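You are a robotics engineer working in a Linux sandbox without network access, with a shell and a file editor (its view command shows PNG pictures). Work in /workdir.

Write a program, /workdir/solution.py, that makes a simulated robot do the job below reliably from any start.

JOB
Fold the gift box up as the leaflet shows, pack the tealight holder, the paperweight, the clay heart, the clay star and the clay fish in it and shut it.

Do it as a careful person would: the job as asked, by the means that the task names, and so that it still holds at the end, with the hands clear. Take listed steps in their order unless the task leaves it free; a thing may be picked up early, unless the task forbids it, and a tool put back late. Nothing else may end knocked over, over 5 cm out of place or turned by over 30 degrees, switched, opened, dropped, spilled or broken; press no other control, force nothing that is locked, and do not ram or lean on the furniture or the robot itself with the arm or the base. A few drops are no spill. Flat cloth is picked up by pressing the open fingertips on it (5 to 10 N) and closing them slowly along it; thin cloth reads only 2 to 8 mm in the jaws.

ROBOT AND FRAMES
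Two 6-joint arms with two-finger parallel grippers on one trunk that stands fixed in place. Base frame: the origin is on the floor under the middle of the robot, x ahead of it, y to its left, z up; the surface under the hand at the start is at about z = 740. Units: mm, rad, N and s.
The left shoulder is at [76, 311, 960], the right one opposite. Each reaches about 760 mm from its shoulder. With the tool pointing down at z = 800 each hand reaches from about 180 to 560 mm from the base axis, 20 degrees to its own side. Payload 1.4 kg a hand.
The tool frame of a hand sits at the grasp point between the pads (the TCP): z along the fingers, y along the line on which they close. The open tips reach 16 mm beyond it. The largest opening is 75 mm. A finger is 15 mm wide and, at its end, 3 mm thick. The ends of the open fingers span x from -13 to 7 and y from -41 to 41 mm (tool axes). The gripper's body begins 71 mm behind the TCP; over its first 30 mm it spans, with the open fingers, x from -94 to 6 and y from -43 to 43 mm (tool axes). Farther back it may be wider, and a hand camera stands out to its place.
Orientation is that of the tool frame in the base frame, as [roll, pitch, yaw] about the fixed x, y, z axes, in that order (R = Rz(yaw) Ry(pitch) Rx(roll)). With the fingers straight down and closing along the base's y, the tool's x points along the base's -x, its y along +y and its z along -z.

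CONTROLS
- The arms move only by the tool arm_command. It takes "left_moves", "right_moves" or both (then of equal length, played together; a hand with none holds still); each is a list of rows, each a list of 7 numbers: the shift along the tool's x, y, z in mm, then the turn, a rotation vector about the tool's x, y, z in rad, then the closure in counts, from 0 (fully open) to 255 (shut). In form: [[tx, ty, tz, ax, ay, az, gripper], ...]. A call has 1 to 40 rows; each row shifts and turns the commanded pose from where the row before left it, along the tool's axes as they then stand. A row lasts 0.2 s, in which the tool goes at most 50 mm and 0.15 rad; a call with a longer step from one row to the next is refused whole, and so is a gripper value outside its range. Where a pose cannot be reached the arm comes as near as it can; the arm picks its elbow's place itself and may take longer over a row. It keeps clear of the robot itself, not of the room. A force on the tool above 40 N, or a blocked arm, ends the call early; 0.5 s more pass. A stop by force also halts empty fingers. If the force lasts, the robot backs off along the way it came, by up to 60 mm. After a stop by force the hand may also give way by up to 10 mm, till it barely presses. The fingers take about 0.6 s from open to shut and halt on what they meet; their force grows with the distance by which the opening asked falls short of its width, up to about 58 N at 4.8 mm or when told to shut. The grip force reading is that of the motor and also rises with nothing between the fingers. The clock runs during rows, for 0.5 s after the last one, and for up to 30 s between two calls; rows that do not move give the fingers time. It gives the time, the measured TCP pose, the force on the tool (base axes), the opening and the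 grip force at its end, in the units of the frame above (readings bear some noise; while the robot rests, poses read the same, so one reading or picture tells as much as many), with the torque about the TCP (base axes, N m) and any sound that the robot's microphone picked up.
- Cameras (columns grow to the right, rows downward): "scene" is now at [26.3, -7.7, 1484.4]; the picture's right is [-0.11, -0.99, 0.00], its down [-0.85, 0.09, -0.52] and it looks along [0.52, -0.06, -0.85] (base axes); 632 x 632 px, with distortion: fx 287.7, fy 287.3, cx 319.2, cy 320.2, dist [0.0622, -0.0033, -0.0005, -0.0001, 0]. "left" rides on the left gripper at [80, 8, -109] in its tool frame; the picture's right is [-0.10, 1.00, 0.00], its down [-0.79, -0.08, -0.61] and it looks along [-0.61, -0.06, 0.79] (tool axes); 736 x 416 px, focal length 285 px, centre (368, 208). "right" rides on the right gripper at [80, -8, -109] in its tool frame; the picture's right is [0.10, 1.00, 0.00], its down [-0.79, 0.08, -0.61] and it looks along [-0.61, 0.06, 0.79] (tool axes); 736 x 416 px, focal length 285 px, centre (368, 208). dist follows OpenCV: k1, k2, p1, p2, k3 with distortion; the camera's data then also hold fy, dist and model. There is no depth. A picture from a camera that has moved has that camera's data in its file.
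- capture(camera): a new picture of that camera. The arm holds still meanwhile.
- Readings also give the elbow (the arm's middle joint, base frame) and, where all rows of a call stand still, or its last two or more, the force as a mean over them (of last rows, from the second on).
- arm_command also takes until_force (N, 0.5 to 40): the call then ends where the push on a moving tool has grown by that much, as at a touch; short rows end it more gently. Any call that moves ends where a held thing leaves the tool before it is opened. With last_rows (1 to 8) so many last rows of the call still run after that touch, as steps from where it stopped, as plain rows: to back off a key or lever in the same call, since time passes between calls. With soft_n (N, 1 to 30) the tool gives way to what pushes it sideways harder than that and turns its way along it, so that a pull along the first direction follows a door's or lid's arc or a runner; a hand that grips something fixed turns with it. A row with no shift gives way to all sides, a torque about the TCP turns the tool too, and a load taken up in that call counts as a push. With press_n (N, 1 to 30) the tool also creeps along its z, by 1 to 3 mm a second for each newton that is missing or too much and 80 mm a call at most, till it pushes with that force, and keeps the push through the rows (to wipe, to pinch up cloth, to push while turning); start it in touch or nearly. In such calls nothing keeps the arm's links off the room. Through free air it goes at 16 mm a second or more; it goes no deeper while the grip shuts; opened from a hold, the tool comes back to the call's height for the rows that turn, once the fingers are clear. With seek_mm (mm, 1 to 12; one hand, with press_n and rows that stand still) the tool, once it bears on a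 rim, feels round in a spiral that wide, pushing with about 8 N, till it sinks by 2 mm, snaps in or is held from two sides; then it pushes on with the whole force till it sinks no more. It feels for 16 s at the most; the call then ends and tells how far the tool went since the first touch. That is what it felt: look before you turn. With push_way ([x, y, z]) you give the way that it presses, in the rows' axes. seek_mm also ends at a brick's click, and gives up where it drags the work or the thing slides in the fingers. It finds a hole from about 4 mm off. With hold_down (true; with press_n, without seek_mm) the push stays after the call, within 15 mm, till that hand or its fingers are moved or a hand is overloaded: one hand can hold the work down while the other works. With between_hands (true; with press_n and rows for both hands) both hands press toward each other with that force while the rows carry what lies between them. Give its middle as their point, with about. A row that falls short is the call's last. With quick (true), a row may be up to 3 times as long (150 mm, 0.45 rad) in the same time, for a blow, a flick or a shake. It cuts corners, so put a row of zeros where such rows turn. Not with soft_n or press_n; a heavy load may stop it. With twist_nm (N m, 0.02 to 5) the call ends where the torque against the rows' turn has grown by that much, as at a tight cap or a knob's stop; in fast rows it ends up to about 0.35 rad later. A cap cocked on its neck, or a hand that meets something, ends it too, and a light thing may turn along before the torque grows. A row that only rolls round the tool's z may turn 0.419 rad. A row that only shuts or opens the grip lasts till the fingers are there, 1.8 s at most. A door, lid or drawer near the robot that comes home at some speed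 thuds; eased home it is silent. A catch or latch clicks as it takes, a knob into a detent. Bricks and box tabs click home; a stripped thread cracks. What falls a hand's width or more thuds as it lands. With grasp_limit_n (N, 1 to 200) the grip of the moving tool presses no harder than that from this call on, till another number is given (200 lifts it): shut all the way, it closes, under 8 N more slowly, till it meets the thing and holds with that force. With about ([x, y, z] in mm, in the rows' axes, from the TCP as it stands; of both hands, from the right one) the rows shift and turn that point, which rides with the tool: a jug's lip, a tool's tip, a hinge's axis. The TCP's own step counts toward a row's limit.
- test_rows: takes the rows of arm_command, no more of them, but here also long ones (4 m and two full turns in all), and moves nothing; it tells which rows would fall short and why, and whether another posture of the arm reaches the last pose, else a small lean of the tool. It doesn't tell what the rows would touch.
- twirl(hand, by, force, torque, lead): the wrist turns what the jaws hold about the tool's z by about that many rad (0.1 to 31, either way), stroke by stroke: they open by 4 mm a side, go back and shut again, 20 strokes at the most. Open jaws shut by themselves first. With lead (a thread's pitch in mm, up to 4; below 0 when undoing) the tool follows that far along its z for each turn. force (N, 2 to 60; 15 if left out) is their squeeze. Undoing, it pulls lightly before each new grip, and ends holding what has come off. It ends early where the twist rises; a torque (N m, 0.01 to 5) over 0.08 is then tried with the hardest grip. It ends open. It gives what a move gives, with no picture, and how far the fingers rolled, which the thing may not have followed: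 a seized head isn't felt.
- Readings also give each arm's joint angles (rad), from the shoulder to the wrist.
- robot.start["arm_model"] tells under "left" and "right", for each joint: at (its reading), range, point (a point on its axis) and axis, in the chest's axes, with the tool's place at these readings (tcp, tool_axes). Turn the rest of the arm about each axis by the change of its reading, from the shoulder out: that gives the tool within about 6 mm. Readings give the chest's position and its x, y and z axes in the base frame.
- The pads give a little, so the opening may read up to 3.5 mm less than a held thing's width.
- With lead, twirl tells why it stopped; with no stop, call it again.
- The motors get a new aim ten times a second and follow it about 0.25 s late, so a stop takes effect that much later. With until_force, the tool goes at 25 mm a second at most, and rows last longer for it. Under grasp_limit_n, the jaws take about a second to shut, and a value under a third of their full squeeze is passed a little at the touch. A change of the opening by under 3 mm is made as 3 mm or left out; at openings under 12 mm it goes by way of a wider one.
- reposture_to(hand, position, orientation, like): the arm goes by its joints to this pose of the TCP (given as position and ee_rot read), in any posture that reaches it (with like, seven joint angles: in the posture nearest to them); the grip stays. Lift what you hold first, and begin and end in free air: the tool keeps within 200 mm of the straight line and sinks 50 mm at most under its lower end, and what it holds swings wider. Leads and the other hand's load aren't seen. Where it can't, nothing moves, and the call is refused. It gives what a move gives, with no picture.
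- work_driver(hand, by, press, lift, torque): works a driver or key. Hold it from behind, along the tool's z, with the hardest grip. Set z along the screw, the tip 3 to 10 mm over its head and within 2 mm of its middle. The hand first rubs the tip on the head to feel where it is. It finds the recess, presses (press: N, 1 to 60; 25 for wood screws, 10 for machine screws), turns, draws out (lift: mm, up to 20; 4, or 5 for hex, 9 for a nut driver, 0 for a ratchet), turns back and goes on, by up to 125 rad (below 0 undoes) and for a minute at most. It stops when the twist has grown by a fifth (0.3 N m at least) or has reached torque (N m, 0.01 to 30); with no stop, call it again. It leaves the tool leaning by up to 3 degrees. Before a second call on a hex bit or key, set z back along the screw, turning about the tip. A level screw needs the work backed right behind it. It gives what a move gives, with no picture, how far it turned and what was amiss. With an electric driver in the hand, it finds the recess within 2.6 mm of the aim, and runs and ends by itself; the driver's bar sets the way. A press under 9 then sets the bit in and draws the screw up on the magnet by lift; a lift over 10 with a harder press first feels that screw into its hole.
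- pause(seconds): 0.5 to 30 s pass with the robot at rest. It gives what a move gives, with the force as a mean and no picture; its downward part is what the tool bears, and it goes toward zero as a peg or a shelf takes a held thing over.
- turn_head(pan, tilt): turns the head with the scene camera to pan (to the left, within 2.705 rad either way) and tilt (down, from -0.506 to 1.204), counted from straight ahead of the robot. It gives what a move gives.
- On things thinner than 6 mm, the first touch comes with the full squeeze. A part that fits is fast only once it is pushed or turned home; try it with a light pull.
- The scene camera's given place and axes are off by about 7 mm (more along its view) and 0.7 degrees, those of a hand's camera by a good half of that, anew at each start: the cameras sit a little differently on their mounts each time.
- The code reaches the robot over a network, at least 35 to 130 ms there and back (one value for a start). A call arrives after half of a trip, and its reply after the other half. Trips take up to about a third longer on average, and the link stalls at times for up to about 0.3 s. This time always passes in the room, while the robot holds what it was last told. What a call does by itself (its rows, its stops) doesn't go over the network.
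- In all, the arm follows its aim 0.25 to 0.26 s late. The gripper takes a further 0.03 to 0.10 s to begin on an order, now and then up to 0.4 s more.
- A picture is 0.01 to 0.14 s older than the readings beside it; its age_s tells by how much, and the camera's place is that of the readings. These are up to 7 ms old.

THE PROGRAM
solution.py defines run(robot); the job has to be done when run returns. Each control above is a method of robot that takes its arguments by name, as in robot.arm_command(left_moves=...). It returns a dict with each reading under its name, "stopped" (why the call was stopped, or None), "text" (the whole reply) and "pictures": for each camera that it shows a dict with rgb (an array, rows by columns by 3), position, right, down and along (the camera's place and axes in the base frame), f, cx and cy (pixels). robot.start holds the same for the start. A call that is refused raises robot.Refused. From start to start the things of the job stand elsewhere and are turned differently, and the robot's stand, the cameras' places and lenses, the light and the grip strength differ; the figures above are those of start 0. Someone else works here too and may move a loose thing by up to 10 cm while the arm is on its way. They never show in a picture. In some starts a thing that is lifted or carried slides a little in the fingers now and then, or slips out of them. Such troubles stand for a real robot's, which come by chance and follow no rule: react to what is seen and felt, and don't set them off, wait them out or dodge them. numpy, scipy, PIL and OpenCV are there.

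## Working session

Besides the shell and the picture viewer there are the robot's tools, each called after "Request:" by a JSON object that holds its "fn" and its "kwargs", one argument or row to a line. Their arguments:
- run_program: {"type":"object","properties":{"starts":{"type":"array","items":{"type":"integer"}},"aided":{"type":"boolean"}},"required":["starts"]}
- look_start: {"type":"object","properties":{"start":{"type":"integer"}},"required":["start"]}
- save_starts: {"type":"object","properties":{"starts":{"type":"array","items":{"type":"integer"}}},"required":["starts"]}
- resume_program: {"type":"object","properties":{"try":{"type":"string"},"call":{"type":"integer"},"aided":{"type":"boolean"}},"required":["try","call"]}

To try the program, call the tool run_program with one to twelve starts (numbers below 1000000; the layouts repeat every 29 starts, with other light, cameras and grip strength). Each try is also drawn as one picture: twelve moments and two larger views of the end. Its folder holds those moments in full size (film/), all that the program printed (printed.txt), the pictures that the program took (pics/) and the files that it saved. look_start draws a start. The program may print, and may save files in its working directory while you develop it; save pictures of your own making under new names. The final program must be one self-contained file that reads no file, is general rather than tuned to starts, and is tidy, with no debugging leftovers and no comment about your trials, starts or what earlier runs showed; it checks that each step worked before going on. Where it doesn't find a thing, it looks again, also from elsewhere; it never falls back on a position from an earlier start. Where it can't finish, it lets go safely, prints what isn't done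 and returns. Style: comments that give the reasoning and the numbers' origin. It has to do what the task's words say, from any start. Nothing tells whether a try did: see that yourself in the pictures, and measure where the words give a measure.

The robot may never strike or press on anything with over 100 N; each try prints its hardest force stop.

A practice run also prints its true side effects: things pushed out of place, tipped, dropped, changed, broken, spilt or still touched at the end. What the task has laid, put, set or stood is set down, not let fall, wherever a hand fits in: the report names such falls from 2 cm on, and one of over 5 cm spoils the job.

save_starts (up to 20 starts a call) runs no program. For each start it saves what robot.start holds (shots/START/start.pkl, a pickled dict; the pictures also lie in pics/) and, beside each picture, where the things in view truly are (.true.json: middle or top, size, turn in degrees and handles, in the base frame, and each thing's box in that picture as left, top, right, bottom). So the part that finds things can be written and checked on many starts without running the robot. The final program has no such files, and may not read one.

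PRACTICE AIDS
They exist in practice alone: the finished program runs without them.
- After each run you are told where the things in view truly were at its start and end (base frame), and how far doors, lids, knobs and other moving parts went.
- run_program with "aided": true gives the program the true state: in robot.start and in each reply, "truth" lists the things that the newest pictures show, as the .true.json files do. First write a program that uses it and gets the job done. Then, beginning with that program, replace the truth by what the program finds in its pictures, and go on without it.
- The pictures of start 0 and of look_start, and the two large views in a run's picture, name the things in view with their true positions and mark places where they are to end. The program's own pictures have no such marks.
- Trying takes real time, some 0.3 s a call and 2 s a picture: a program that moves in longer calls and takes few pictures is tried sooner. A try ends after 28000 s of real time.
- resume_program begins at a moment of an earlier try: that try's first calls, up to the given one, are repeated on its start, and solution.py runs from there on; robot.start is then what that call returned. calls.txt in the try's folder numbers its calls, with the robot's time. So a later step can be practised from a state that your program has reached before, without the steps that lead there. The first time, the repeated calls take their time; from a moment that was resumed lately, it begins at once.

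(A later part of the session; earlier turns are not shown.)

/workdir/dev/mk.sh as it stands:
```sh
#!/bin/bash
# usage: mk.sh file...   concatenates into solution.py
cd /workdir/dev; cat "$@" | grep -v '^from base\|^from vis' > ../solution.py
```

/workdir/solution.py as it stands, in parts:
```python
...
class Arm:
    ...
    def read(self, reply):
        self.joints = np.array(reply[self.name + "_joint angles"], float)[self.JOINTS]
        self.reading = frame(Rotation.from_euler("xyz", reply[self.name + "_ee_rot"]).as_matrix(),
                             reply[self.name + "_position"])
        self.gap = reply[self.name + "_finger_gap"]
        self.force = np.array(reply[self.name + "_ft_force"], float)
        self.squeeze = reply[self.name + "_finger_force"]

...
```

```bash
cd /workdir && cat src/5fold.py
```

```text
# ------------------------------------------------------------------ the folds

# A crease that has given takes about this moment (N mm) to fold on, and springs back to
# six tenths of the angle at which it was held. So a wall that is to stand goes to 150 degrees.
MOMENT = 190.0
MIDWAY = 10.0        # the y at which both hands reach their ears
FLOOR_SPOTS = [(0, -45), (-30, -45), (30, -45)]
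FRONT = np.array([0, 1.0, 0])
LID = -LID_END - TOP_Y


def landing(aim):
    """Aims that touch down before they press; a hand that arrives with its full push would strike."""
    return [aim._replace(push=aim.push * newtons / norm(aim.push[:3])) for newtons in (0, 0, .7, 1.5, 3)] + [aim]


class Folder(Packer):
    def press_plan(self, arm, spots, force, others, poses=()):
        """A Plan to press the card down at one of the spots with the shut fingers, in the stance that
        keeps farthest from the balls `others`; with `poses`, also when the box has slid to those."""
        things, best = self.obstacles(), Plan(-99, -99, arm, None)
        for spot, facing, (lean_x, lean_y) in product(spots, (180, 150, 210, 120, 240), (
                (0, 10), (0, 25), (0, 35), (-18, 20), (18, 20), (-15, 33), (-30, 10))):
            aim = self.put(stance(facing, lean_x, lean_y * arm.side), np.r_[spot, CARD], force=-force * UP)
            aims = [aim] + [self.slid(aim, pose) for pose in poses]
            joints = arm.solve(aim.pose)[0]
            lead, balls = arm.wind_up(joints, aim.push), arm.balls(joints, 0)
            # A wrist that is wound up far makes the fingertip wander.
            dislike = 25 * np.abs(lead[3:]).sum()
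            # The robot keeps its own arms apart by their aims, which lead the hands.
            margin = min(40, apart(balls, others), apart(arm.balls(joints + lead, 0), others), 3 * apart(balls, things),
                         3 * (balls[:, 2] - balls[:, 3] - TABLE + 10).min(), *(3 * self.table.inside(carry(a.pose, TIP)) - 20 for a in aims))
            if margin - dislike > best.score:
                margin = min(margin, 2 * self.margin(arm, aims))
                best = max(best, Plan(margin, margin - dislike, arm, aim), key=lambda plan: plan.score)
        return best

    def slid(self, aim, pose):
        motion = pose @ inv(self.box)
        return Aim(motion @ aim.pose, aim.opening, (aim.push.reshape(2, 3) @ motion[:3, :3].T).ravel())

    def press(self, arm, aim):
        self.move(arm, landing(aim), 9)

    def slide(self, goal):
        """Slides the blank to a pose, one hand pressing on its floor and one on its lid."""
        self.clear_table(goal)
        start, holds, others = self.box, {}, np.zeros((0, 4))
        for arm, ys in ((self.right, (-200, -165)), (self.left, (30,))):
            margin, _, _, holds[arm] = self.press_plan(arm, [(x, y) for x in (0, -40, 40) for y in ys], 12, others, [goal])
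            if margin < 2:
                raise Trouble(f"the {arm.name} hand has no room to slide the box")
            others = self.swept(arm, [holds[arm]])
            self.travel(arm, raised(holds[arm], 10))
        self.check_box()
        self.play({arm: self.track(arm, landing(aim), 9) for arm, aim in holds.items()})
        ways = {arm: self.slid(aim, goal).pose[:3, 3] - aim.pose[:3, 3] for arm, aim in holds.items()}
        # The table's friction takes about 5 N of each hand.
        pulls = {arm: way * min(1 / 3, 5 / (norm(way) + 1e-9)) for arm, way in ways.items()}
        shares = np.linspace(0, 1, int(max(map(norm, ways.values())) / 7) + 3)
        self.play({arm: [pushing(self.slid(aim, between(start, goal, share)), pulls[arm]) for share in shares] for arm, aim in holds.items()})
        holds, self.box = {arm: self.slid(aim, goal) for arm, aim in holds.items()}, goal
        for _ in range(3):
            for arm in holds: note(self, "slid", arm, holds[arm], pulls[arm])  # DEV
            pulls = {arm: arm.make_up(pulls[arm], aim, 8, np.diag([1, 1, 0])) for arm, aim in holds.items()}
            self.play({arm: self.track(arm, pushing(aim, pulls[arm]), 5) for arm, aim in holds.items()})
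        self.play({arm: self.track(arm, Aim(arm.pose, 0, aim.push), 9) for arm, aim in holds.items()})
        for arm in holds:
            self.let_go(arm)

    def choose(self, planner, spots=(), force=0):
        """The planner's best Plan, and the Plan by which the other hand presses on one of the spots meanwhile."""
        plans = [max(planner(), key=lambda plan: plan.score - 100 * (plan.margin < 3))]
        if spots and plans[0].margin >= 3:
            _, _, arm, parts = plans[0]
            plans.append(self.press_plan(self.left if arm is self.right else self.right, spots, force, self.swept(arm, sum(parts, []))))
        return min(plan.margin for plan in plans), plans

    def place_for(self, places, *task):
        """The first of the places (x, y) at which a task has 10 mm to spare, or else the best."""
        here, options = self.box, []
        for x, y in places:
            self.box = on_table(x, y, 0)
            if self.table.inside([x, y]) > 50 and self.table.off_leaflet(as_balls(carry(self.box, rims(self.angles)), 0)) > 3:
                options.append((self.choose(*task)[0], -len(options), self.box))
                if options[-1][0] >= 10:
                    break
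        self.box = here
        if not options or max(options)[0] < 3:
            raise Trouble("the hands have no room for the next fold")
        return max(options)[2]

    def centre(self):
        """Slides the blank square and midway between the arms. It lies as near as its near side allows,
        because its far side is at the end of their reach."""
        goal = self.place_for([(x, MIDWAY) for x in range(365, 500, 7)], lambda: self.pinch_plans("near side", -3.5))
        for _ in range(4):
            if np.abs(carry(inv(goal) @ self.box, OUTLINE) - OUTLINE).max() < 12:
                return
            self.attempt(lambda: self.slide(goal))

    def begin(self, *task):
        """Brings the working hand to the start of a task, and has the other hand hold the card down.
        Where the hands have too little room, the box is first slid to a better place."""
        for _ in range(4):
            self.clear_table()
            margin, (plan, *holds) = self.choose(*task)
            log("  plan", plan.arm.name, round(plan.margin, 1), round(plan.score, 1), plan.parts[0][0].pose[:3, 2], *[(round(h.margin), h.parts and carry(inv(self.box) @ h.parts.pose, TIP)) for h in holds])  # DEV
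            if margin >= 3:
                break
            goal = self.place_for([(self.box[0, 3] + way * dx, MIDWAY + dy) for dy in (0, -35, 35)
                                   for dx in (0, 12, 24, 36, 50, 65, 80) for way in (-1, 1)][1:], *task)
            self.attempt(lambda: self.slide(goal))
        else:
            raise Trouble("the box does not slide to where the hands have room")
        self.play({plan.arm: self.route(plan.arm, plan.parts[0][0]),
                   **{hold.arm: self.route(hold.arm, raised(hold.parts, 10)) for hold in holds}})
        self.check_box()
        for hold in holds:
            self.press(hold.arm, hold.parts)
        return plan.arm, self.left if plan.arm is self.right else self.right, plan.parts

    # A flat panel offers nothing to get under. One finger stands just inside its crease, the other nips
    # its edge, and the hand tips over the standing finger. That leaves the edge some millimetres up.

    def pinch_plans(self, name, level):
        hinge, out = PANELS[name].hinge * [1, 1, 0], PANELS[name].out
        spindle, inset = np.cross(out, UP), 5
        # The wall top and the inner wall are pinched together, at the tab; they share the bend, so they tip farther.
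        nip, top = (58 + inset, 28) if name == "top" else (length_of(name) + inset, 22)
        for arm in self.arms.values():
            for along, axes, dislike in self.pinch_stances(name, arm):
                anchor = hinge + along * np.abs(spindle) - inset * out + CARD * UP

                def aim(tilt, opening, press=0, closing=None):
                    aim = self.put(turn(np.radians(tilt) * spindle) @ axes, anchor, opening, -out, -press * UP)
                    return aim if closing is None else aim._replace(opening=closing)

                wide = nip + 8
                plan = self.rate(arm, [
                    [raised(aim(level, wide), 10), aim(level, wide), aim(level, wide, 26)],
                    [aim(level, max(gap, nip), 26, gap) for gap in (nip + 4, nip, nip - 4, *[nip - 14] * 4)],
                    [aim(tilt, nip, 26, nip - 14) for tilt in np.arange(level, top, 1.5)],
                    [aim(top, wide, 24)] * 2 + [aim(tilt, wide, 20) for tilt in np.linspace(top, level, 6)]], dislike)
                # The standing finger needs the table under it.
                yield plan._replace(margin=min(plan.margin, self.table.inside(carry(self.box, anchor)) - 5))

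    def pinch_stances(self, name, arm):
        if name in ("top", "flap"):
            own = (name == "top") == (arm is self.left)
            return [(-46 if name == "top" else 0, stance(180, lean), abs(lean) / 4) for lean in (0, -12, 12) if own]
        if "wing" in name and arm is self.left:
            return []
        return [(along * arm.side, stance(180 - 90 * arm.side, 0, lean * arm.side), (abs(lean) + abs(along) / 4) / 4 + (arm is self.right))
                for lean, along in (((0, 0), (10, 45), (20, 0), (20, 45), (-15, 45), (-25, 45)) if "side" in name else ((0, 0), (10, 0), (20, 0), (-15, 0)))]

    def pinch(self, name, level):
        arm, _, (stand, nip, tip, back) = self.begin(lambda: self.pinch_plans(name, level))
        self.press(arm, stand[-1])
        self.play({arm: nip}, grasp_limit_n=14)
        note(self, "nip", arm, nip[-1])  # DEV
        held = arm.gap > nip[-1].opening + 6
        if held:
            self.play({arm: tip})
            held = arm.squeeze > 3
            note(self, "tipped", arm, tip[-1])  # DEV
            self.wait(4)
            self.play({arm: back})
        else:
            self.play({arm: stand[-1:] * 3})
        self.move(arm, stand[1], 12)
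        self.let_go(arm)
        if not held:
            raise Trouble(f"the edge of the {name} slipped out of the pinch")
        self.pinched.add(name)

    def arc_plans(self, name, angle):
        """A finger's flat inner face gets under the raised edge and folds the panel over.
        The finger must not overhang the panel, or it would press the edge down."""
        panel, length = PANELS[name], length_of(name)
        out, rest = panel.out, max(self.angles[name], 8)
        if "side" in name:
            arm, hinge = self.left, panel.hinge + [0, 20, 0]
            stances = [(stance(90, outward * out[0], lean), abs(outward - 4) / 3 + abs(lean - 22) / 3)
                       for outward in (4, 0, 10) for lean in (22, 12, 30)]
        elif "wing" in name:
            arm, hinge = self.right, panel.hinge + [0, 15, 0]
            stances = [(stance(270, outward * out[0], lean), abs(outward - 4) / 2 + abs(lean + 28) / 3)
                       for outward in (4, 1) for lean in (-28, -18, -8)]
        else:
            arm, hinge = self.right, panel.hinge
            stances = [(stance(180, lean_x, -5), abs(lean_x) / 3) for lean_x in (0, -15, 12)]
        for axes, dislike in stances:
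            def aim(x, z, opening, push=(0, 0, 0)):
                return self.put(axes, hinge + x * out + z * UP, opening, out, push)

            lift, fold, radius = [aim(length + 7, 45, OPEN), aim(length + 7, 0, OPEN)], [], length - 13
            bite = min(length * np.sin(np.radians(rest)), 11)
            lift.append(aim(length * np.cos(np.radians(rest)), 0, OPEN, -3 * out))
            for a in np.radians(np.arange(rest, 42, 5)):
                lift.append(aim(length * np.cos(a), length * np.sin(a) - bite, OPEN, -7 * out))
            for a in np.r_[np.arange(max(52, rest + 10), angle - 5, 12), angle]:
                c, s = np.cos(np.radians(a)), np.sin(np.radians(a))
                force, opening = np.interp(a, [50, 90, 150], [6, 5.5, 8]), np.interp(a, [40, 80], [OPEN, 34])
                if a < 90:
                    fold.append(aim(length * c + s, length * s - 14, opening, force * (.5 * c * UP - out)))
                else:
                    fold.append(aim(radius * c + s, radius * s - c, opening, force * (c * UP - s * out)))
            end = length * np.cos(np.radians(.55 * angle)) + 10
            yield self.rate(arm, [lift, fold, [aim(min(-12, end - 26), length - 8, 34), aim(end, length - 5, 34), aim(end, length + 25, 34)]], dislike)

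    def arc(self, name, angle, dwell, spots):
        arm, holder, (lift, fold, leave) = self.begin(lambda: self.arc_plans(name, angle), spots, 26)
        self.pinched.discard(name)
        self.move(arm, lift[1:], 10)
        self.steer(arm, fold, 3.5, self.box[:3, :3] @ np.cross(PANELS[name].out, UP))
        if "side" in name:
            # The ears meet the walls and stop a side at 140 degrees; a firmer push bends them aside.
            self.move(arm, fold[-1]._replace(push=1.5 * fold[-1].push), 5)
        self.wait(dwell)
        note(self, "dwelt", arm, fold[-1])  # DEV
        self.move(arm, leave, 14)
        self.let_go(holder)

    def lift_edge(self, name):
        """Pinches a panel unless its edge is up. Each new try holds the nipping finger lower."""
        loose = ("top", "inner") if name == "top" else (name,)
        for level in (-3.5, -4.5, -5.5, -4, -6, -5):
            if name in self.pinched or sum(self.angles[panel] for panel in loose) > 25:
                return
            self.attempt(lambda: self.pinch(name, level))
        if name not in self.pinched:
            raise Trouble(f"the edge of the {name} does not come up")

    def achieve(self, goal, done, action, guesses, edge=None):
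        """Repeats an action until the picture shows its goal."""
        for attempt in range(5):
            if edge:
                self.lift_edge(edge)
            self.attempt(lambda: action(attempt), guesses)
            if done(attempt):
                return
        raise Trouble(f"could not {goal}")

    def fold_up(self, name, angle, enough):
        """Folds a side, a wing or the flap. The other hand holds the card in line with the push."""
        inward = -PANELS[name].out[0]
        spots = [(0, -160)] if name == "flap" else [(inward * x, -210) for x in (20, 35, 50)] if "wing" in name \
            else [(inward * x, y) for x in (25, 40, 60) for y in (-20, -40)]
        self.achieve(f"fold the {name} up", lambda attempt: self.angles[name] > enough - 2 * attempt,
                     lambda attempt: self.arc(name, angle, (14 if "side" in name else 5) + 4 * attempt, spots),
                     [{name: a} for a in range(0, 111, 5)], name)

    def ear_plans(self, arm, ear, angle):
        """The jaws take an ear flat and the hand rolls about its crease."""
        panel, rest, start = PANELS[ear], self.angles[PANELS[ear].parent], self.angles[ear]
        upright = panel_pose(ear, {ear: 0, panel.parent: 90})[:3, :3]
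        for facing, lean in ((0, 22), (0, 10), (180, 0), (180, -15)):
            grip = stance(90 * panel.out[1] + facing, 0, lean * panel.out[1])

            def aim(a, opening, side=85, twist=None):
                axes = panel_pose(ear, {ear: a if twist is None else twist, panel.parent: 85})[:3, :3] @ upright.T @ grip
                tip = carry(panel_pose(ear, {ear: a, panel.parent: side}), panel.hinge + 38 * panel.out + 2 * PANELS[panel.parent].out)
                return Aim(self.box @ frame(axes, tip - axes @ TIP), opening)

            # Coming in already turned ahead saves the wrist some of its roll.
            for ahead in (0, 15, 30):
                astride = aim(start, 50, rest, start + ahead)
                take = [raised(astride, 45), astride, aim(start, 25, (rest + 85) / 2, start + ahead), aim(start + ahead, 0)]
                roll = [aim(a, 0) for a in np.linspace(start + ahead, angle, 13)]
                leave = [aim(a, 0) for a in np.linspace(angle, 90, 4)] + [aim(88, 30), aim(88, 30, rest), raised(aim(88, 30, rest), 45)]
                yield self.rate(arm, [take, roll, leave], .15 * ahead)

    def fold_ear(self, ear):
        """An ear that stays out would stand edge-on against its wall as that rises."""
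        front = "front" in ear

        def action(attempt):
            arm, holder, (take, roll, leave) = self.begin(
                lambda: self.ear_plans(self.left if front else self.right, ear, 148 + 4 * attempt if front else 162),
                [(0, -200), (0, -160)] if front else [(0, 112), (0, 70)], 22)
            self.move(arm, take[1:] + take[-1:] * 4, 12, grasp_limit_n=30)
            self.move(arm, roll, 10)
            self.wait(5 + 3 * attempt)
            note(self, "dwelt", arm, roll[-1])  # DEV
            self.move(arm, leave, 12)
            self.let_go(holder)

        side = PANELS[ear].parent
        self.achieve(f"fold the {ear} in", lambda attempt: self.angles[ear] > (68 if front else 76) - 2 * attempt, action,
                     [{ear: a, side: self.angles[side]} for a in range(-15, 111, 5)])

    # The double front wall: its top crease is folded over while the wall still lies flat, the wall is
    # hoisted by the inner wall that then stands, and one hand rolls both in until the tabs click.

    def crease_plans(self):
        length = length_of("inner")
        for lean_x in (0, -15, 12):
            axes = stance(180, lean_x, 28)

            def aim(place, push=(0, 0, 0)):
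                return self.put(axes, place + TIP_THICK * FRONT, force=push)

            def face(angle, reach):
                return underside("inner", reach, -5, top=angle - min(angle / 2, 10), inner=min(angle / 2, 10))

            foot = np.array([-5, INNER_EDGE, 0])
            under = [aim(foot + 14 * FRONT + 45 * UP), aim(foot + 11 * FRONT), aim(foot + 11 * FRONT, -4 * UP),
                     aim(foot - 5 * FRONT, -3 * FRONT - 4 * UP), aim(foot - 7 * FRONT, -5 * FRONT - 2 * UP)]
            fold, finger = [], about("x", -19)[:, 2]      # the finger's face is 9 degrees steeper than the hand
            for a in np.linspace(17, 155, 10):
                bite = np.interp(a, [21, 56], [6, 15])
                if a < 71:
                    point, onward, inward = face(a, length)
                    fold.append(aim(point - bite * finger, MOMENT / length * inward - np.interp(a, [11, 51], [5, 0]) * onward))
                else:
                    point, _, inward = face(a, length - bite)
                    fold.append(aim(point, MOMENT / (length - bite) * inward))
            leave = [aim(face(a, length - 15)[0]) for a in np.linspace(155, 70, 4)] + [aim(face(70, length + 25)[0] + 5 * FRONT)]
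            yield self.rate(self.left, [under, fold, leave], abs(lean_x) / 3)

    def crease_top(self, attempt):
        arm, holder, (under, fold, leave) = self.begin(self.crease_plans, FLOOR_SPOTS, 26)
        self.pinched.discard("top")
        self.move(arm, under[1:], 12)
        self.steer(arm, fold, 3.5, self.box[:3, 0])
        self.wait(4)
        note(self, "dwelt", arm, fold[-1])  # DEV
        self.move(arm, leave, 14)
        self.let_go(holder)

    def hoist_plans(self):
        for lean_x in (0, -15, 12):
            def aim(front, slope, opening, push=0):
                pose = panel_pose("inner", {"front": front, "top": slope - front - 10, "inner": 10})
                axes = about("x", slope - 90) @ stance(180, lean_x)
                tip = carry(pose, [-6, INNER_EDGE - 24, CARD / 2])
                inward = self.box[:3, :3] @ underside("front", 0, front=front)[2]
                return Aim(self.box @ frame(axes, tip - axes @ TIP), opening, np.r_[push * inward, 0, 0, 0])

            take = [raised(aim(0, 90, 60), 40), aim(0, 90, 60), aim(0, 90, 30)] + [aim(0, 90, 0)] * 4
            hoist = [aim(a, 90 + .6 * a, 0, 3.5) for a in np.linspace(8, 46, 5)]
            drop = [aim(25, 115, 0), aim(25, 115, 40), aim(25, 115, 40), raised(aim(25, 115, 40), 40)]
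            yield self.rate(self.left, [take, hoist, drop], abs(lean_x) / 3)

    def hoist_front(self, attempt):
        arm, holder, (take, hoist, drop) = self.begin(self.hoist_plans, FLOOR_SPOTS, 26)
        self.move(arm, take[1:], 12, grasp_limit_n=30)
        self.move(arm, hoist, 8)
        self.wait(5)
        note(self, "dwelt", arm, hoist[-1])  # DEV
        self.move(arm, drop, 12)
        self.let_go(holder)

    def roll_plans(self):
        def aim(y, z, lean, opening, push=(0, 0, 0), press=0):
            """The outer fingertip at (y, z) pushes the wall; the inner one presses the inner wall down."""
            axes = stance(180, 0, lean)
            aim = self.put(axes, np.array([-6, y, z]), opening, FRONT, push)
            return aim._replace(push=aim.push + self.put(axes, 0, opening, -FRONT, -press * UP).push)

        rise = []
        for angle in (30, 45, 62, 76, 88):
            # The wall's edge first rides on the finger's face; from 62 degrees on the fingertip pushes.
            reach = 51 if angle < 62 else 35
            point, _, inward = underside("front", reach, front=angle)
            point = point - (angle < 62) * 16 * about("x", -28)[:, 2]
            rise.append(aim(point[1], point[2], 28, OPEN, np.interp(angle, [30, 55], [60, 170]) / reach * inward))
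        # The jaws close over the inner wall's end, come upright and go down; low down they snap the tabs home.
        roll = [aim(88, z, lean, opening, -push * FRONT, press) for z, lean, opening, push, press in (
            (36, 40, OPEN, 4, 0), (36, 40, 48, 4, 0), (36, 30, 48, 3.5, 1), (36, 21, 48, 2, 4), (36, 11, 44, 1, 5.5),
            (32, 2, 42, 1.5, 5), (25, 0, 38, 1, 7), (16, 0, 33, 1, 7), (6, 0, 33, 1, 6), (6, 0, 33, 2, 2))]
        snap = [aim(88, 6, 0, max(gap, 10), -2 * FRONT)._replace(opening=gap) for gap in (28, 24, 20, 16, 12, 8, 0) for _ in range(3)]
        leave = [Aim(snap[-1].pose, 35)] * 4 + [raised(Aim(snap[-1].pose, 35), 64)]
        yield self.rate(self.left, [[aim(165, 70, 28, OPEN), aim(148, 7, 28, OPEN)], rise, roll, snap, leave])

    def roll_front(self, attempt):
        arm, holder, (under, rise, roll, snap, leave) = self.begin(self.roll_plans, FLOOR_SPOTS, 26)
        self.move(arm, under[1:], 14)
        self.steer(arm, rise, 2.5, self.box[:3, 0])
        self.steer(arm, roll, 4, self.box[:3, 0], 5)
        self.move(arm, snap, 5)
        note(self, "snap", arm, snap[-1])  # DEV
        self.move(arm, leave, 12)
        self.let_go(holder)

    def fold_front(self):
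        def latched():
            return self.angles["front"] > 76 and self.angles["top"] + self.angles["inner"] > 135

        loose = [{"front": front, "top": top, "inner": inner} for front in (0, 12, 24, 36, 50, 62) for top in (0, 40, 60, 80, 95)
                 for inner in (10, 45)] + [{"front": 89.5, "top": 88, "inner": 91}]
        for attempt in range(9):
            if self.angles["top"] + self.angles["inner"] < 60:
                self.lift_edge("top")
                action = self.crease_top
            else:
                action = self.hoist_front if self.angles["front"] < 13 else self.roll_front
            self.attempt(lambda: action(attempt), loose)
            if latched():
                # The tabs square the box up.
                self.angles.update({name: 89.6 for name in PANELS if "side" in name or "front" in name}, top=88, inner=91)
                return
        raise Trouble("the front wall's tabs do not click home")
```

```bash
cd /workdir && cat src/6lid.py src/7main.py src/dev.py src/mk.sh; cat tmp/mock1.txt; ps aux | grep mock | head
```

```text
# -------------------------------------------------------------------- the lid

class Job(Folder):
    def __init__(self, robot):
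        super().__init__(robot)
        self.pinched = set()

    def touch(self, axes, place, force=(0, 0, 0), opening=0.0):
        """The Aim that has the point between the fingertips at a place."""
        return pushing(Aim(self.box @ frame(axes, place - axes @ TIP), opening), self.box[:3, :3] @ force)

    def lid_push(self, first, last):
        """Aims that come from behind and push the lid on; the angles are those of back wall and lid together."""
        axes, lid = stance(180, -15, -40), min(self.angles["lid"], first)

        def aim(total, off=0):
            back = min(total - lid, 90)
            if total < 58:
                # The lid still overhangs, so its end rides on the finger's side.
                point, _, inward = underside("lid", LID, back=back, lid=total - back)
                point, reach = point + 24 * axes[:, 2] - 6 * axes[:, 1], LID
            else:
                # The fingertip moves toward the crease to leave the lid's end to the other hand.
                reach = np.interp(total, [95, 125], [140, 100])
                point, _, inward = underside("lid", reach, back=back, lid=total - back)
                point = point - 1.5 * inward
            return self.touch(axes, point - off * FRONT, (off == 0) * MOMENT / reach * inward)

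        return [aim(first, 60), aim(first, 25)], [aim(total) for total in np.linspace(first, last, int((last - first) / 9) + 2)]

    def back_plans(self):
        """The jaws take the flap flat and hoist the lid by it; then the fingertips can push from behind."""
        def aim(back, flap, opening, off=0):
            point, onward, inward = underside("flap", 20, back=back, flap=flap)
            axes = about("x", 90 - back - max(flap, 60)) @ stance(180, -25)
            return self.touch(axes, point + CARD / 2 * inward + off * onward, opening=opening)

        rest = self.angles["flap"]
        take = [aim(0, rest, 50, 45), aim(0, rest, 50), aim(0, rest, 25)] + [aim(0, 60, 0)] * 4
        hoist = [aim(back, 60, 0) for back in np.linspace(6, 50, 8)]
        drop = [aim(24, 60, 0), aim(24, 60, 50), aim(24, 60, 50), aim(24, 60, 50, 45)]
        near, push = self.lid_push(max(17, self.angles["back"] + self.angles["lid"]), 112)
        leave = [Aim(aim.pose, 0) for aim in sum(self.lid_push(55, 112), [])[::-1]]
        yield self.rate(self.right, [near] * (self.angles["back"] > 12) + [take, hoist, drop, near, push, leave])

    def raise_back(self, attempt):
        # The left hand holds the floor down at the three spots that are farthest from the items.
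        items = np.vstack([item_balls(item) for item in self.items.values()])
        spots = sorted(product(range(-45, 46, 15), range(-10, 41, 10)),
                       key=lambda spot: -min(22, apart(as_balls([carry(self.box, [*spot, 13])], 0), items)) + norm(np.subtract(spot, (0, 30))) / 20)
        arm, holder, (*_, take, hoist, drop, near, push, leave) = self.begin(self.back_plans, spots[:3], 14)
        if self.angles["back"] <= 12:
            self.move(arm, take[1:], 12, grasp_limit_n=30)
            self.move(arm, hoist, 12)
            self.wait(3)
            self.move(arm, drop, 14)
            self.angles.update(back=14, lid=4)
            self.travel(arm, near[0])
        self.move(arm, near[1:], 14)
        self.move(arm, push, 10)
        self.wait(3)
        note(self, "pushed", arm, push[-1])  # DEV
        self.move(arm, leave, 20)
        self.angles.update(back=42, lid=6)
        self.let_go(holder)

    def straddle(self, lid, flap, off=0.0):
        """The Aim that has one fingertip on the flap, with the push that both creases take, and the
        other just over the lid, so that the lid cannot slip up and away."""
        reach = 27
        upper, _, down = underside("lid", LID - 20, back=90, lid=lid)
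        lower, onward, inward = underside("flap", reach, back=90, lid=lid, flap=flap)
        upper = upper - np.interp(flap, [50, 90], [9, 4]) * down
        axes = stance(180, 0, np.degrees(np.arctan2(upper[2] - lower[2], lower[1] - upper[1])))
        push = MOMENT / reach * np.clip((flap - 35) / 55, 0, .9)
        drag = (MOMENT - push * (reach + LID * np.cos(np.radians(flap)))) / (LID * np.sin(np.radians(flap)))
        return self.put(axes, lower - off * axes[:, 2], norm(lower - upper), FRONT, (off == 0) * (push * inward + drag * onward))

    def shut_lid(self, attempt):
        """The right hand pushes the lid over while the left holds the front wall. The left then takes the lid
        over by its flap, and the right backs the box up while the flap is bent in behind the front wall."""
        left, right, flap = self.left, self.right, np.clip(self.angles["flap"], 40, 70)
        steep, top = stance(180, 0, 45), np.array([0, 80.5, 54])
        near, push = self.lid_push(max(50, self.angles["back"] + self.angles["lid"]), 140)
        self.travel(left, self.touch(steep, top + 12 * UP))
        self.travel(right, near[0])
        self.check_box()
        self.press(left, self.touch(steep, top, -14 * UP))
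        self.move(right, near[1:], 14)
        self.move(right, push, 10)
        note(self, "pushed", right, push[-1])  # DEV
        hover = self.straddle(48, flap, 25)
        self.move(left, [self.touch(steep, top + 5 * UP), self.touch(steep, top + [0, 45, 20]),
                         self.touch(stance(180, 0, 25), top + [0, 60, 120], opening=hover.opening), hover], 16)
        self.move(left, [self.straddle(48, flap), self.straddle(56, flap + 8)], 7)
        note(self, "met", left, self.straddle(56, flap + 8))  # DEV
        behind, wall = stance(180, -15, -40), np.array([0, -90, 47.])
        backing = self.touch(behind, wall)
        self.move(right, [self.touch(behind, np.array(place)) for place in ([0, -60, 135.], [0, -115, 90.], wall - 25 * FRONT)]
                  + [pushing(backing, 1.5 * self.box[:3, 1])], 14)

        def tuck(aim, step=4):
            """The right hand meets the left one's push, and tells where the box has got to."""
            push = max(1, -aim.push[:3] @ self.box[:3, 1])
            self.play({left: self.track(left, aim, step), right: self.track(right, pushing(backing, push * self.box[:3, 1]), step)})
            self.box = self.box @ frame(origin=(carry(inv(self.box) @ right.pose, TIP)[1] - wall[1]) * FRONT)

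        # From 97 degrees on, the flap's edge clears the front wall. Bent much farther, it would lose the spring that holds the lid shut.
        extra, bend = np.zeros(3), 103 + 3 * attempt
        for lid, angle in ((59, max(62, flap + 12)), (61, 78), (63, 90), (65, bend - 3), (68, bend), (71, bend), (74, bend), (78, bend - 2)):
            tuck(pushing(self.straddle(lid, angle), extra))
            extra = left.make_up(extra, self.straddle(lid, angle), 3, np.diag([0, 1, 1]))
            note(self, "tuck", left, self.straddle(lid, angle), extra)  # DEV

        def flush(lid, lean, opening, force):
            point, _, inward = underside("lid", LID - 24, back=90, lid=lid)
            return self.put(stance(180, 0, lean), point, opening, -FRONT, force * inward)

        tuck(Aim(left.aim, left.opening, flush(78, 28, 45, 2).push), 6)
        self.move(left, [flush(78, 28, 45, 3), flush(79, 18, 60, 3), flush(80, 8, OPEN, 3.5), flush(86, 8, OPEN, 3.5)], 5)
        self.steer(left, [flush(90, 8, OPEN, 3.5)] * 2, 3, self.box[:3, 0], 5)
        self.wait(3)
        self.angles.update(back=88, lid=92, flap=88)
        self.let_go(left)
        self.move(right, self.touch(behind, wall + [0, -25, 20]), 10)

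    def shut(self):
        ajar = [{"back": back, "lid": lid, "flap": flap} for back, lid in (
            (0, 0), (14, 4), (28, 5), (42, 6), (48, 20), (48, 34), (52, 48), (70, 55), (85, 65), (88, 78)) for flap in (40, 55, 70)]
        guesses = ajar[9:] + [{"back": 88, "lid": 92, "flap": 88}]
        self.achieve("fold the back wall up", lambda attempt: self.angles["back"] + self.angles["lid"] > 35, self.raise_back, ajar[:15])
        self.achieve("shut the lid", lambda attempt: self.angles["back"] > 80 and self.angles["back"] + self.angles["lid"] > 174,
                     self.shut_lid, guesses)

    def steps(self):
        """The leaflet's steps in their order. The items go in before the back wall comes up, as the lid
        would then stand in their way."""
        steps = [("find the blank", self.survey)]
        steps += [(f"find the {arm.name} arm's errors", partial(self.calibrate, arm)) for arm in self.arms.values()]
        steps += [("look at the blank", self.look), ("slide the blank into reach", self.centre)]
        steps += [(f"fold the {name} up", partial(self.fold_up, name, 150, 76)) for name in ("near side", "far side")]
        steps += [(f"fold the {side} {end} ear in", partial(self.fold_ear, f"{side} {end} ear"))
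                  for end in ("front", "back") for side in ("near", "far")]
        steps += [("roll the front wall", self.fold_front)]
        # The wings lean in, so that they find their way; the flap stays springy, so that it holds the lid shut.
        steps += [(f"fold the {name} up", partial(self.fold_up, name, angle, enough))
                  for name, angle, enough in (("far wing", 158, 88), ("near wing", 158, 86), ("flap", 95, 35))]
        steps += [(f"pack the {name}", partial(self.pack, name)) for name in ITEMS]
        return steps + [("shut the box", self.shut)]


def run(robot):
    job = Job(robot)
    steps = job.steps()
    for index, (name, step) in enumerate(steps):
        try:
            step()
        except (Trouble, robot.Refused) as trouble:
            job.retreat()
            print(f"Gave up: {trouble}. Not done: " + "; ".join(name for name, _ in steps[index:]) + ".")
            return
    print("The box is folded, packed and shut.")


import pickle, glob, os, builtins, time, traceback
np.set_printoptions(precision=1, suppress=True, linewidth=170)
LOG = []
def log(*a):
    with open('out.txt', 'a') as f: builtins.print(*a, file=f)
LONG = {'right side': 'near side', 'left side': 'far side', 'right front ear': 'near front ear', 'left front ear': 'far front ear', 'right back ear': 'near back ear', 'left back ear': 'far back ear', 'front wall': 'front', 'wall top': 'top', 'inner wall': 'inner', 'back wall': 'back', 'lid': 'lid', 'lid flap': 'flap', 'right lid wing': 'near wing', 'left lid wing': 'far wing'}
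def ab(n): return ''.join(w[0] for w in n.split()) if ' ' in n else n
def th_of(reply): return {t['name']: t for t in reply.get('truth', [])}
def ang(reply): return {LONG[k[9:]]: t['now'] for k, t in th_of(reply).items() if 'now' in t}
def keep(j, camera, reply):
    j.shot = reply
    LOG.append((camera, dict(box=j.box, angles=dict(j.angles), cam=j.scene_camera, state={a.name: (a.pose @ a.mount) for a in j.arms.values()}), reply))
def true_box(j, reply):
    b = th_of(reply).get('gift box')
    if not b: return ''
    if not hasattr(j, 'off'): j.off = j.box[:2, 3] - b['centre'][:2]
    return f"err {j.box[:2, 3] - j.off - b['centre'][:2]} {(np.degrees(yaw_of(j.box)) - b['yaw']) % 360 - 180:.1f}" + (f" tilt {b['tilt']}" if b['tilt'] else '')
def true_item(j, name):
    t = th_of(j.shot).get(name)
    return t and hasattr(j, 'off') and f"err {j.items[name].middle[:2] - j.off - t['centre'][:2]}"
def seen(j, loose, misfit):
    A = ang(j.shot)
    log(f" look {j.reply['time']:.0f} box {j.box[:2, 3]} {np.degrees(yaw_of(j.box)):.1f}", true_box(j, j.shot), f"fit {misfit:.3f}", *[f"{ab(n)}={j.angles[n]:.0f}({A.get(n, '')})" for n in loose], 'no:' + ','.join(n[-5:] for n in ITEMS if n not in j.items) if len(j.items) < 5 else '')
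def note(j, what, arm, aim, extra=None):
    A = ang(j.reply); old = getattr(j, 'last_ang', {}); j.last_ang = {**old, **A}
    miss = arm.miss(aim) @ j.box[:3, :3]
    if what == 'hover' and norm(miss) < 6: return
    log(f"    {what} {arm.name[0]} miss {miss}", '' if extra is None else f"x {extra @ j.box[:3, :3]}", f"gap {arm.gap} {arm.squeeze}", *[f"{ab(n)}={v}" for n, v in A.items() if abs(v - old.get(n, 0)) > 1.5], true_box(j, j.reply) if what in ('tuck', 'dwelt', 'met', 'pushed', 'snap') else '')
class Counting:
    def __init__(s, robot): s.r = robot; s.n = 0; s.start = robot.start; s.Refused = robot.Refused
    def __getattr__(s, k):
        f = getattr(s.r, k)
        def g(*a, **kw):
            s.n += 1; return f(*a, **kw)
        return g
def mark(j, index):
    d = {k: v for k, v in j.__dict__.items() if k not in ('robot', 'reply', 'shot', 'left', 'right', 'arms', 'parked', 'table', 'items')}
    d.update(items={n: tuple(i) for n, i in j.items.items()}, arms={n: a.__dict__ for n, a in j.arms.items()}, parked=[a.name for a in j.parked], table=j.table and j.table.__dict__, calls=j.robot.n)
    pickle.dump(d, open(f'state_{index}.pkl', 'wb'))
def load(j, run, index):
    d = pickle.load(open(glob.glob(f'/workdir/runs/{run}*/state_{index}.pkl')[0], 'rb'))
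    for n, a in d.pop('arms').items(): j.arms[n].__dict__.update(a)
    j.items = {n: Item(*i) for n, i in d.pop('items').items()}
    j.parked = {j.arms[n] for n in d.pop('parked')}; j.table = Table.__new__(Table); j.table.__dict__.update(d.pop('table')); j.table.__dict__.setdefault('leaflet', on_table(600, 143, 0)); j.table.__dict__.setdefault('half_width', 212); j.robot.n = d.pop('calls'); j.__dict__.update(d)
def run(robot):
    j = Job(Counting(robot)); steps = j.steps(); t0 = time.time()
    if FROM: load(j, *FROM)
    try:
        for index, (name, step) in list(enumerate(steps))[FROM[1] if FROM else 0:UPTO]:
            mark(j, index); log(f"== {index} {name} (call {j.robot.n}, {j.reply['time']:.0f} s, real {time.time() - t0:.0f}, near {getattr(j, 'nearest', 0):.0f})"); j.nearest = 999
            step()
        mark(j, index + 1); log(f"== DONE call {j.robot.n} real {time.time() - t0:.0f}")
    except Exception as e:
        log('== FAILED', repr(e) if isinstance(e, Trouble) else traceback.format_exc()[-900:])
    pickle.dump(LOG, open('log.pkl', 'wb'))
#!/bin/bash
# mk.sh [UPTO [RUN INDEX]]  dev build (EXP=file appends an experiment);   mk.sh final  -> clean solution.py
cd /workdir/src
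if [ "$1" = final ]; then cat [1-7]*.py | grep -v '# DEV' > ../solution.py; exit; fi
{ cat [1-6]*.py dev.py; echo "UPTO = ${1:-None}"; [ -n "$2" ] && echo "FROM = ('$2', $3)" || echo "FROM = None"; [ -n "$EXP" ] && cat ../$EXP; } > ../solution.py
exit 0
18 (412.0, 99.0, 2.0) 228.5 595 OK t 1004 cpu 51
      SLIDE [379.  10.]
    == 13 fold the near wing up t 636 calls 210 cpu 23 near -19
agent     8052  0.0  0.0   4320  2644 ?        S    16:26   0:00 grep mock
```

```bash
cd /workdir && src/mk.sh None 065 15 && python -c "import ast;ast.parse(open('solution.py').read())" && tail -3 solution.py; cat dev/o; cat tmp/mock.py
```

```text
    pickle.dump(LOG, open('log.pkl', 'wb'))
UPTO = None
FROM = ('065', 15)
#!/bin/bash
d=$(ls -d /workdir/runs/* | tail -1); date +%H:%M; cat $d/out.txt; tail -8 $d/printed.txt
"""Offline dry run of the planners on all layouts: ideal arms, ideal outcomes."""
import sys, pickle, glob, json, time, traceback
src = ''.join(open(f).read() for f in sorted(glob.glob('/workdir/src/[1-6]*.py')))
OUT=[]
def log(*a): OUT.append(' '.join(str(x) for x in a))
def note(*a): pass
def keep(*a): pass
def seen(*a): pass
def true_item(*a): return ''
exec(compile(src,'sol','exec')); open('/workdir/tmp/sol_cat.py','w').write(src)
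np.set_printoptions(precision=1,suppress=True,linewidth=200)
LAY=pickle.load(open('/workdir/tmp/layouts2.pkl','rb'))
def shape(name,yaw):
    g=np.stack(np.meshgrid(*[np.arange(-40,40.1,1.5)]*2),-1).reshape(-1,2); x,y=g.T; r=np.hypot(x,y); t=np.arctan2(y,x)
    m={'tealight holder':r<27.5,'paperweight':r<24.5,'clay heart':(r<22),'clay star':r<19+6*np.cos(5*t),'clay fish':(x/31)**2+(y/14)**2<1}[name]
    return g[m]@about('z',yaw)[:2,:2].T
class Fake:
    class Refused(Exception): pass
    def __init__(s,start): s.start=start; s.t=0; s.n=0; s.held={}
    def rep(s,rows=0):
        s.t+=.5+.2*rows; s.n+=1
        r=dict(time=s.t,text='time',stopped=None)
        for a in s.job.arms.values():
            p=a.chain(a.aim_joints)[0]; n=a.name
            gap=max(a.opening,s.held.get(a,0))
            r.update({n+'_joint angles':np.insert(a.aim_joints,2,0),n+'_position':p[:3,3],n+'_ee_rot':Rotation.from_matrix(p[:3,:3]).as_euler('xyz'),n+'_finger_gap':gap,n+'_ft_force':[0,0,0],n+'_finger_force':10*(gap>a.opening)})
        return r
    def arm_command(s,left_moves=(),right_moves=(),**k): return s.rep(max(len(left_moves),len(right_moves)))
    def pause(s,seconds): s.t+=seconds; return s.rep()
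    def turn_head(s,**k): return s.rep()
    def reposture_to(s,**k): return s.rep()
class M(Job):
    def survey(s):
        v=View(s.robot.start['pictures']['scene']); f=find_blank(v); L=s.L
        s.box=on_table(L['box'][0],L['box'][1],np.radians(L['box'][2]))
        s.table=Table.__new__(Table); s.table.rim=np.array(s.table.cells([(L['edge'],-620),(L['edge'],620),(L['edge']+560,620),(L['edge']+560,-620)]),np.float32)
        s.table.leaflet=on_table(L['leaf'],np.mean(L['leafy']),0); s.table.half_width=212
        s.items={k:Item(np.array([p[0],p[1],TABLE]),shape(k,p[2])) for k,p in L['items'].items()}
        s.park()
    def calibrate(s,arm):
        for pose in s.viewpoints(arm): s.travel(arm,Aim(pose,OPEN))
        s.park(arm)
    def look(s,g=None): s.park()
    def box_moved(s): return False
    def rake(s,name):
        super().rake(name); i=s.items[name]; a=s.left if i.middle[1]>0 else s.right; s.items[name]=i._replace(middle=i.middle+70*unit((a.points[0]-i.middle)*[1,1,0])); s.last=None; log('  SLIDE rake',name)
    def picture(s,c): return None
    def find(s,view,name,near=None): return s.items[name]
    def pinch(s,name,level):
        s.robot.held={a:58 if name=='top' else length_of(name) for a in s.arms.values()}; s.robot.held={a:v+3 for a,v in s.robot.held.items()}
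        try: super().pinch(name,level)
        finally: s.robot.held={}
    def arc(s,name,angle,*a): super().arc(name,angle,*a); s.angles[name]={150:84,158:93,95:52}.get(angle,88)
    def fold_ear(s,ear):
        s.ear=ear; super().fold_ear(ear)
    def attempt(s,action,g=({},)):
        super().attempt(action,g)
        if getattr(s,'ear',None) in g[0]: s.angles[s.ear]=85
    def crease_top(s,a): super().crease_top(a); s.angles.update(top=80,inner=12)
    def hoist_front(s,a): super().hoist_front(a); s.angles.update(front=24)
    def roll_front(s,a): super().roll_front(a); s.angles.update(front=89,top=88,inner=91)
    def shut_lid(s,a): super().shut_lid(a)
    def slide(s,goal):
        log('  SLIDE',goal[:2,3]); b=s.box; super().slide(goal)
        for k,i in s.items.items():
            if i.middle[2]>TABLE: s.items[k]=i._replace(middle=carry(goal@inv(b),i.middle))
    def plan_move(s,name,*a):
        s.last=r=super().plan_move(name,*a); s.robot.held={r[0].arm:r[0].parts[1]}; return r
    def shift(s,name,outline,boxed=False):
        try: super().shift(name,outline,boxed)
        finally: s.robot.held={}
        if not s.last: return
        plan,place=s.last; m=place.pose@inv(plan.parts[0].pose); i=s.items[name]
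        s.items[name]=Item(carry(m,i.middle),i.footprint@m[:2,:2].T); log('  SHIFT',name,i.middle[:2],'->',s.items[name].middle[:2],'tilt',round(np.degrees(np.arccos(min(1,-place.pose[2,2])))))
RealView=View
def View(p,c=None): return RealView(p,c) if p is not None else None
def print(*a): log('PRINT',*a)
import builtins
def go(n,verbose,upto=None,skip=()):
    OUT.clear(); f=Fake(pickle.load(open(f'/workdir/shots/{n}/start.pkl','rb'))); j=M(f); f.job=j; j.L=LAY[n]; t0=time.time()
    try:
        for i,(name,step) in list(enumerate(j.steps()))[:upto]:
            if i in skip: continue
            log(f'== {i} {name} t {f.t:.0f} calls {f.n} cpu {time.time()-t0:.0f} near {getattr(j,"nearest",0):.0f}'); j.nearest=999; step()
        res='OK'
    except Trouble as e: res=f'FAIL at {name}: {e}'
    except Exception: res=traceback.format_exc()[-700:]
    builtins.print(n,LAY[n]['box'],LAY[n]['edge'],LAY[n]['leaf'],res,f't {f.t:.0f} cpu {time.time()-t0:.0f}',flush=True)
    for l in OUT:
        if verbose or any(k in l for k in ('SLIDE','TROUBLE','!!','near -')) or 'SHIFT' in l and not l.endswith('tilt 0'): builtins.print('   ',l,flush=True)
    return j
if __name__=='__main__':
    v=sys.argv[1]=='v'
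    for n in sys.argv[2:]: go(int(n),v)
```

Request:
{"fn": "resume_program", "kwargs": {
  "try": "065_start18",
  "call": 508,
  "aided": true
}}

```text
start 18: the program ran to its end; ended at 1744 s after 104 calls; force stops 0; side effects: none; picture: runs/066_start18/film.png
truly, at the start (base frame, mm): gift box middle [412.0, 99.0, 741.0], turned -178.0 degrees; tealight holder middle [312.0, -414.0, 749.0], turned 127.0 degrees; gift box inside top [412.0, 97.0, 743.0], turned -178.0 degrees; paperweight middle [535.0, -299.0, 749.0], turned -63.0 degrees; clay heart middle [388.0, 496.0, 748.0], turned 177.0 degrees; clay star middle [292.0, 346.0, 748.0], turned -171.0 degrees; clay fish middle [554.0, 331.0, 748.0], turned 111.0 degrees; gift box right lid wing middle [307.0, -127.0, 741.0], turned to 0.0 degrees (shut 90.0, open 0.0); gift box right back ear middle [294.0, -17.0, 741.0], turned to 0.0 degrees (shut 90.0, open 0.0); gift box lid middle [419.0, -121.0, 741.0], turned to 0.0 degrees (shut 90.0, open 0.0); gift box back wall middle [416.0, -14.0, 741.0], turned to -0.0 degrees (shut 90.0, open 0.0); gift box lid flap middle [422.0, -223.0, 741.0], turned to 0.0 degrees (shut 90.0, open 0.0); gift box right side middle [290.0, 95.0, 741.0], turned to 0.0 degrees (shut 90.0, open 0.0); gift box left lid wing middle [531.0, -120.0, 741.0], turned to 0.0 degrees (shut 90.0, open 0.0); gift box left back ear middle [538.0, -9.0, 741.0], turned to 0.0 degrees (shut 90.0, open 0.0); gift box left side middle [534.0, 102.0, 741.0], turned to 0.0 degrees (shut 90.0, open 0.0)
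truly, at the end (base frame, mm): gift box middle [394.0, 32.0, 741.0], turned -173.0 degrees; tealight holder middle [349.0, -19.0, 752.0], turned -162.0 degrees; paperweight middle [446.0, -6.0, 752.0], turned 77.0 degrees; clay star middle [435.0, 69.0, 751.0], turned 85.0 degrees; clay fish middle [399.0, 3.0, 751.0], turned -87.0 degrees; gift box wall top middle [384.0, 115.0, 793.0], turned to 85.6 degrees (shut 90.0, open 0.0); gift box front wall middle [384.0, 118.0, 767.0], turned to 89.5 degrees (shut 90.0, open 0.0); gift box inner wall middle [384.0, 111.0, 768.0], turned to 94.5 degrees (shut 90.0, open 0.0); gift box lid flap middle [385.0, 107.0, 770.0], turned to 85.8 degrees (shut 90.0, open 0.0)
truly, parts that move: gift box right lid wing turns from 90 (shut) to 0 (open) degrees: 0 at the start, 0 to 160.5 on the way, 95.7 at the end; gift box right back ear turns from 90 (shut) to 0 (open) degrees: 0 at the start, 0 to 92.5 on the way, 89.6 at the end; gift box lid turns from 90 (shut) to 0 (open) degrees: 0 at the start, -0.8 to 92.9 on the way, 92.9 at the end; gift box back wall turns from 90 (shut) to 0 (open) degrees: -0 at the start, -0.1 to 90.5 on the way, 87.6 at the end; gift box lid flap turns from 90 (shut) to 0 (open) degrees: 0 at the start, 0 to 100 on the way, 85.8 at the end; gift box right side turns from 90 (shut) to 0 (open) degrees: 0 at the start, 0 to 91.6 on the way, 88.9 at the end; gift box left lid wing turns from 90 (shut) to 0 (open) degrees: 0 at the start, 0 to 163.5 on the way, 94.5 at the end; gift box left back ear turns from 90 (shut) to 0 (open) degrees: 0 at the start, 0 to 91.6 on the way, 89.6 at the end
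```

```bash
cd /workdir && dev/o | cut -c1-190; cat tmp/mock1.txt
```

```text
16:43
== 15 pack the clay fish (call 508, 1446 s, real 0, near 42)
  item clay fish left [554.5 335.2 740. ] [0.5 0.3 0. ] 1.21 37 15 [ 0.  0. -1.] err [ 1.2 -2. ]
  held 31.8 16.9 [-1.7 -2.1 -2. ]
  down 31.6 [-1.5 -1.6 -1.9]
 look 1481 box [393.   32.8] 6.0 err [-1.3  0.7] 0.0 fit 0.012 
== 16 pack the tealight holder (call 520, 1481 s, real 37, near 335)
  item tealight holder right [ 309.2 -407.4  740. ] [-1.9  0.9  0. ] 1.01 57 25 [ 0.  0. -1.] err [-2.1  0.4]
  held 54.3 16.5 [-1.4  1.8 -0.8]
  down 54.3 [-1.6  1.5 -0.2]
 look 1515 box [393.3  33. ] 6.0 err [-1.   0.8] -0.0 fit 0.011 
== 17 pack the paperweight (call 532, 1515 s, real 76, near 336)
  item paperweight right [ 405.3 -408.2  740. ] [-0.1  0.3  0. ] 0.87 48 38 [ 0.  0. -1.] err [-3.   0.6]
  held 47.5 18.8 [-1.4 -0.   0. ]
   misfit 0.026
  down 47.5 [2.  2.6 0.5]
 look 1551 box [393.3  33. ] 6.0 err [-1.   0.8] -0.0 fit 0.012 
== 18 pack the clay heart (call 544, 1551 s, real 114, near 351)
  item clay heart left [387.9 498.9 740. ] [-0.1  0.1  0. ] 1.07 41 38 [ 0.  0. -1.] err [ 0.6 -3.3]
  held 42.0 19.4 [ 0.3  0.1 -1.6]
  down 41.9 [-0.3 -2.6 -0.7]
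 look 1585 box [393.7  33. ] 5.9 err [-0.6  0.8] -0.1 fit 0.012 
== 19 pack the clay star (call 556, 1585 s, real 152, near 368)
  item clay star left [290.7 355.1 740. ] [-0.9  0.4  0. ] 1.15 47 18 [ 0.  0. -1.] err [-0.6  3. ]
  item clay star left [290.2 354.1 740. ] [-0.5 -1.1  0. ] 1.21 49 18 [ 0.  0. -1.] err [-1.1  1.9]
  held 46.6 19.2 [ 0.1 -0.5 -2.6]
  down 46.5 [ 1.4  0.2 -2.2]
 look 1627 box [393.8  33. ] 5.8 err [-0.5  0.8] -0.2 fit 0.012 
== 20 shut the box (call 570, 1627 s, real 195, near 395)
  plan right 25.0 20.0 [ 0.4  0.5 -0.8] (32, array([ 4.2, 17.4,  5.1]))
    pushed r miss [ -2.4  -0.2 -13.3]  gap 0.0 0.2 flap=12.9 lid=18.9 back=90.5 err [0.5 0.8] -0.2
 look 1681 box [395.1  34.3] 8.2 err [1.8 2.1] 2.2 fit 0.013 back=34() lid=8(6.2) flap=43(29.1) no: star
    hover l miss [-3.8 -0.2 -5.3]  gap 0.0 35.1 back=40.7 lid=6.2 
    pushed r miss [-3.4 -2.3 -4.5]  gap 0.0 0.2 lid=48.3 back=90.5 err [1.8 1.1] 2.2
    met l miss [-1.3 -0.1 -0.2]  gap 49.6 0.7 flap=49.0 lid=56.1 err [1.8 1.1] 2.2
    tuck l miss [-0.5  2.2  0.2] x [0.  0.3 0.2] gap 46.6 1.2 flap=63.1 lid=58.7 err [1.6 1.3] 2.2
    tuck l miss [0.  3.3 0.1] x [0.1 0.9 0.5] gap 42.9 1.5 flap=79.1 lid=60.6 err [1.5 2.1] 2.2
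    tuck l miss [-0.1  0.9  0.6] x [0.2 1.1 0.7] gap 39.1 0.6 flap=86.3 lid=63.2 err [1.5 2.2] 2.2
    tuck l miss [ 0.2 -0.  -0.5] x [0.2 1.1 0.6] gap 36.4 0.8 flap=94.1 lid=64.8 err [1.6 2. ] 2.2
    tuck l miss [ 0.3  1.4 -3.4] x [0.2 1.1 0.1] gap 36.3 0.9 flap=98.5 lid=66.5 err [1.5 2.2] 2.2
    tuck l miss [ 0.5  1.8 -1.4] x [ 0.2  1.5 -0. ] gap 36.3 0.6 lid=70.1 err [1.5 2.2] 2.2
    tuck l miss [ 0.2  1.5 -3. ] x [ 0.2  1.6 -0.5] gap 36.3 0.6 lid=72.5 err [1.5 2.1] 2.2
    tuck l miss [ 0.2  1.5 -2.7] x [ 0.3  1.8 -0.8] gap 36.3 0.7 lid=76.5 err [1.5 2.1] 2.2
    steer l miss [ 0.6 -3.4 -0.6] x [0. 0. 0.] gap 75.0 0.1 back=87.6 flap=86.5 nbe=89.6 lid=92.5 
    steer l miss [ 0.8 -2.7 -0.3] x [-0.  -0.5 -0.4] gap 75.0 0.0 
 look 1744 box [393.6  38.4] 6.6 err [0.3 0.2] -0.4 fit 0.000 back=87() lid=96() flap=88(85.8) no: fish,older,eight,heart, star
== DONE call 612 real 377
18 (412.0, 99.0, 2.0) 228.5 595 OK t 1004 cpu 51
      SLIDE [379.  10.]
    == 13 fold the near wing up t 636 calls 210 cpu 23 near -19
14 (481.0, 68.0, 11.0) 332.0 745 OK t 1059 cpu 57
      SLIDE [442.  10.]
      SLIDE [406.  10.]
      SLIDE [442.  10.]
      SHIFT clay fish [586. 373.] -> [442. -23.] tilt 18
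      SHIFT paperweight [ 696. -373.] -> [492. -32.] tilt 48
      !! miss left 35.9 [0.5 1.  0.4 1.5 1.6 0.5]
      !! miss left 50.7 [0.6 1.1 0.3 1.5 1.6 0.6]
      !! miss left 47.9 [0.6 1.1 0.3 1.5 1.6 0.6]
      !! miss left 44.8 [0.6 1.1 0.4 1.5 1.6 0.6]
      !! miss left 41.4 [0.6 1.1 0.4 1.5 1.6 0.6]
      !! miss left 37.4 [0.6 1.1 0.4 1.5 1.6 0.6]
      !! miss left 3.4 [0.5 1.  0.5 1.5 1.6 0.5]
15 (484.0, 75.0, -8.0) 279.0 667 OK t 1004 cpu 60
      SLIDE [386.  10.]
    == 13 fold the near wing up t 621 calls 202 cpu 20 near -18
      SLIDE rake clay fish
      SHIFT clay fish [698.3 240.5] -> [386. -23.] tilt 48
      SHIFT paperweight [ 643. -338.] -> [436. -32.] tilt 35
      SHIFT clay star [701. 327.] -> [436.  40.] tilt 48
20 (471.0, 10.0, 3.0) 284.0 654 OK t 1048 cpu 66
      SLIDE [393.  10.]
    == 13 fold the near wing up t 643 calls 211 cpu 23 near -17
      SLIDE rake clay fish
      SLIDE rake clay fish
      SHIFT clay fish [611.5 195.1] -> [393. -23.] tilt 35
      SHIFT paperweight [ 628. -410.] -> [443. -32.] tilt 35
```

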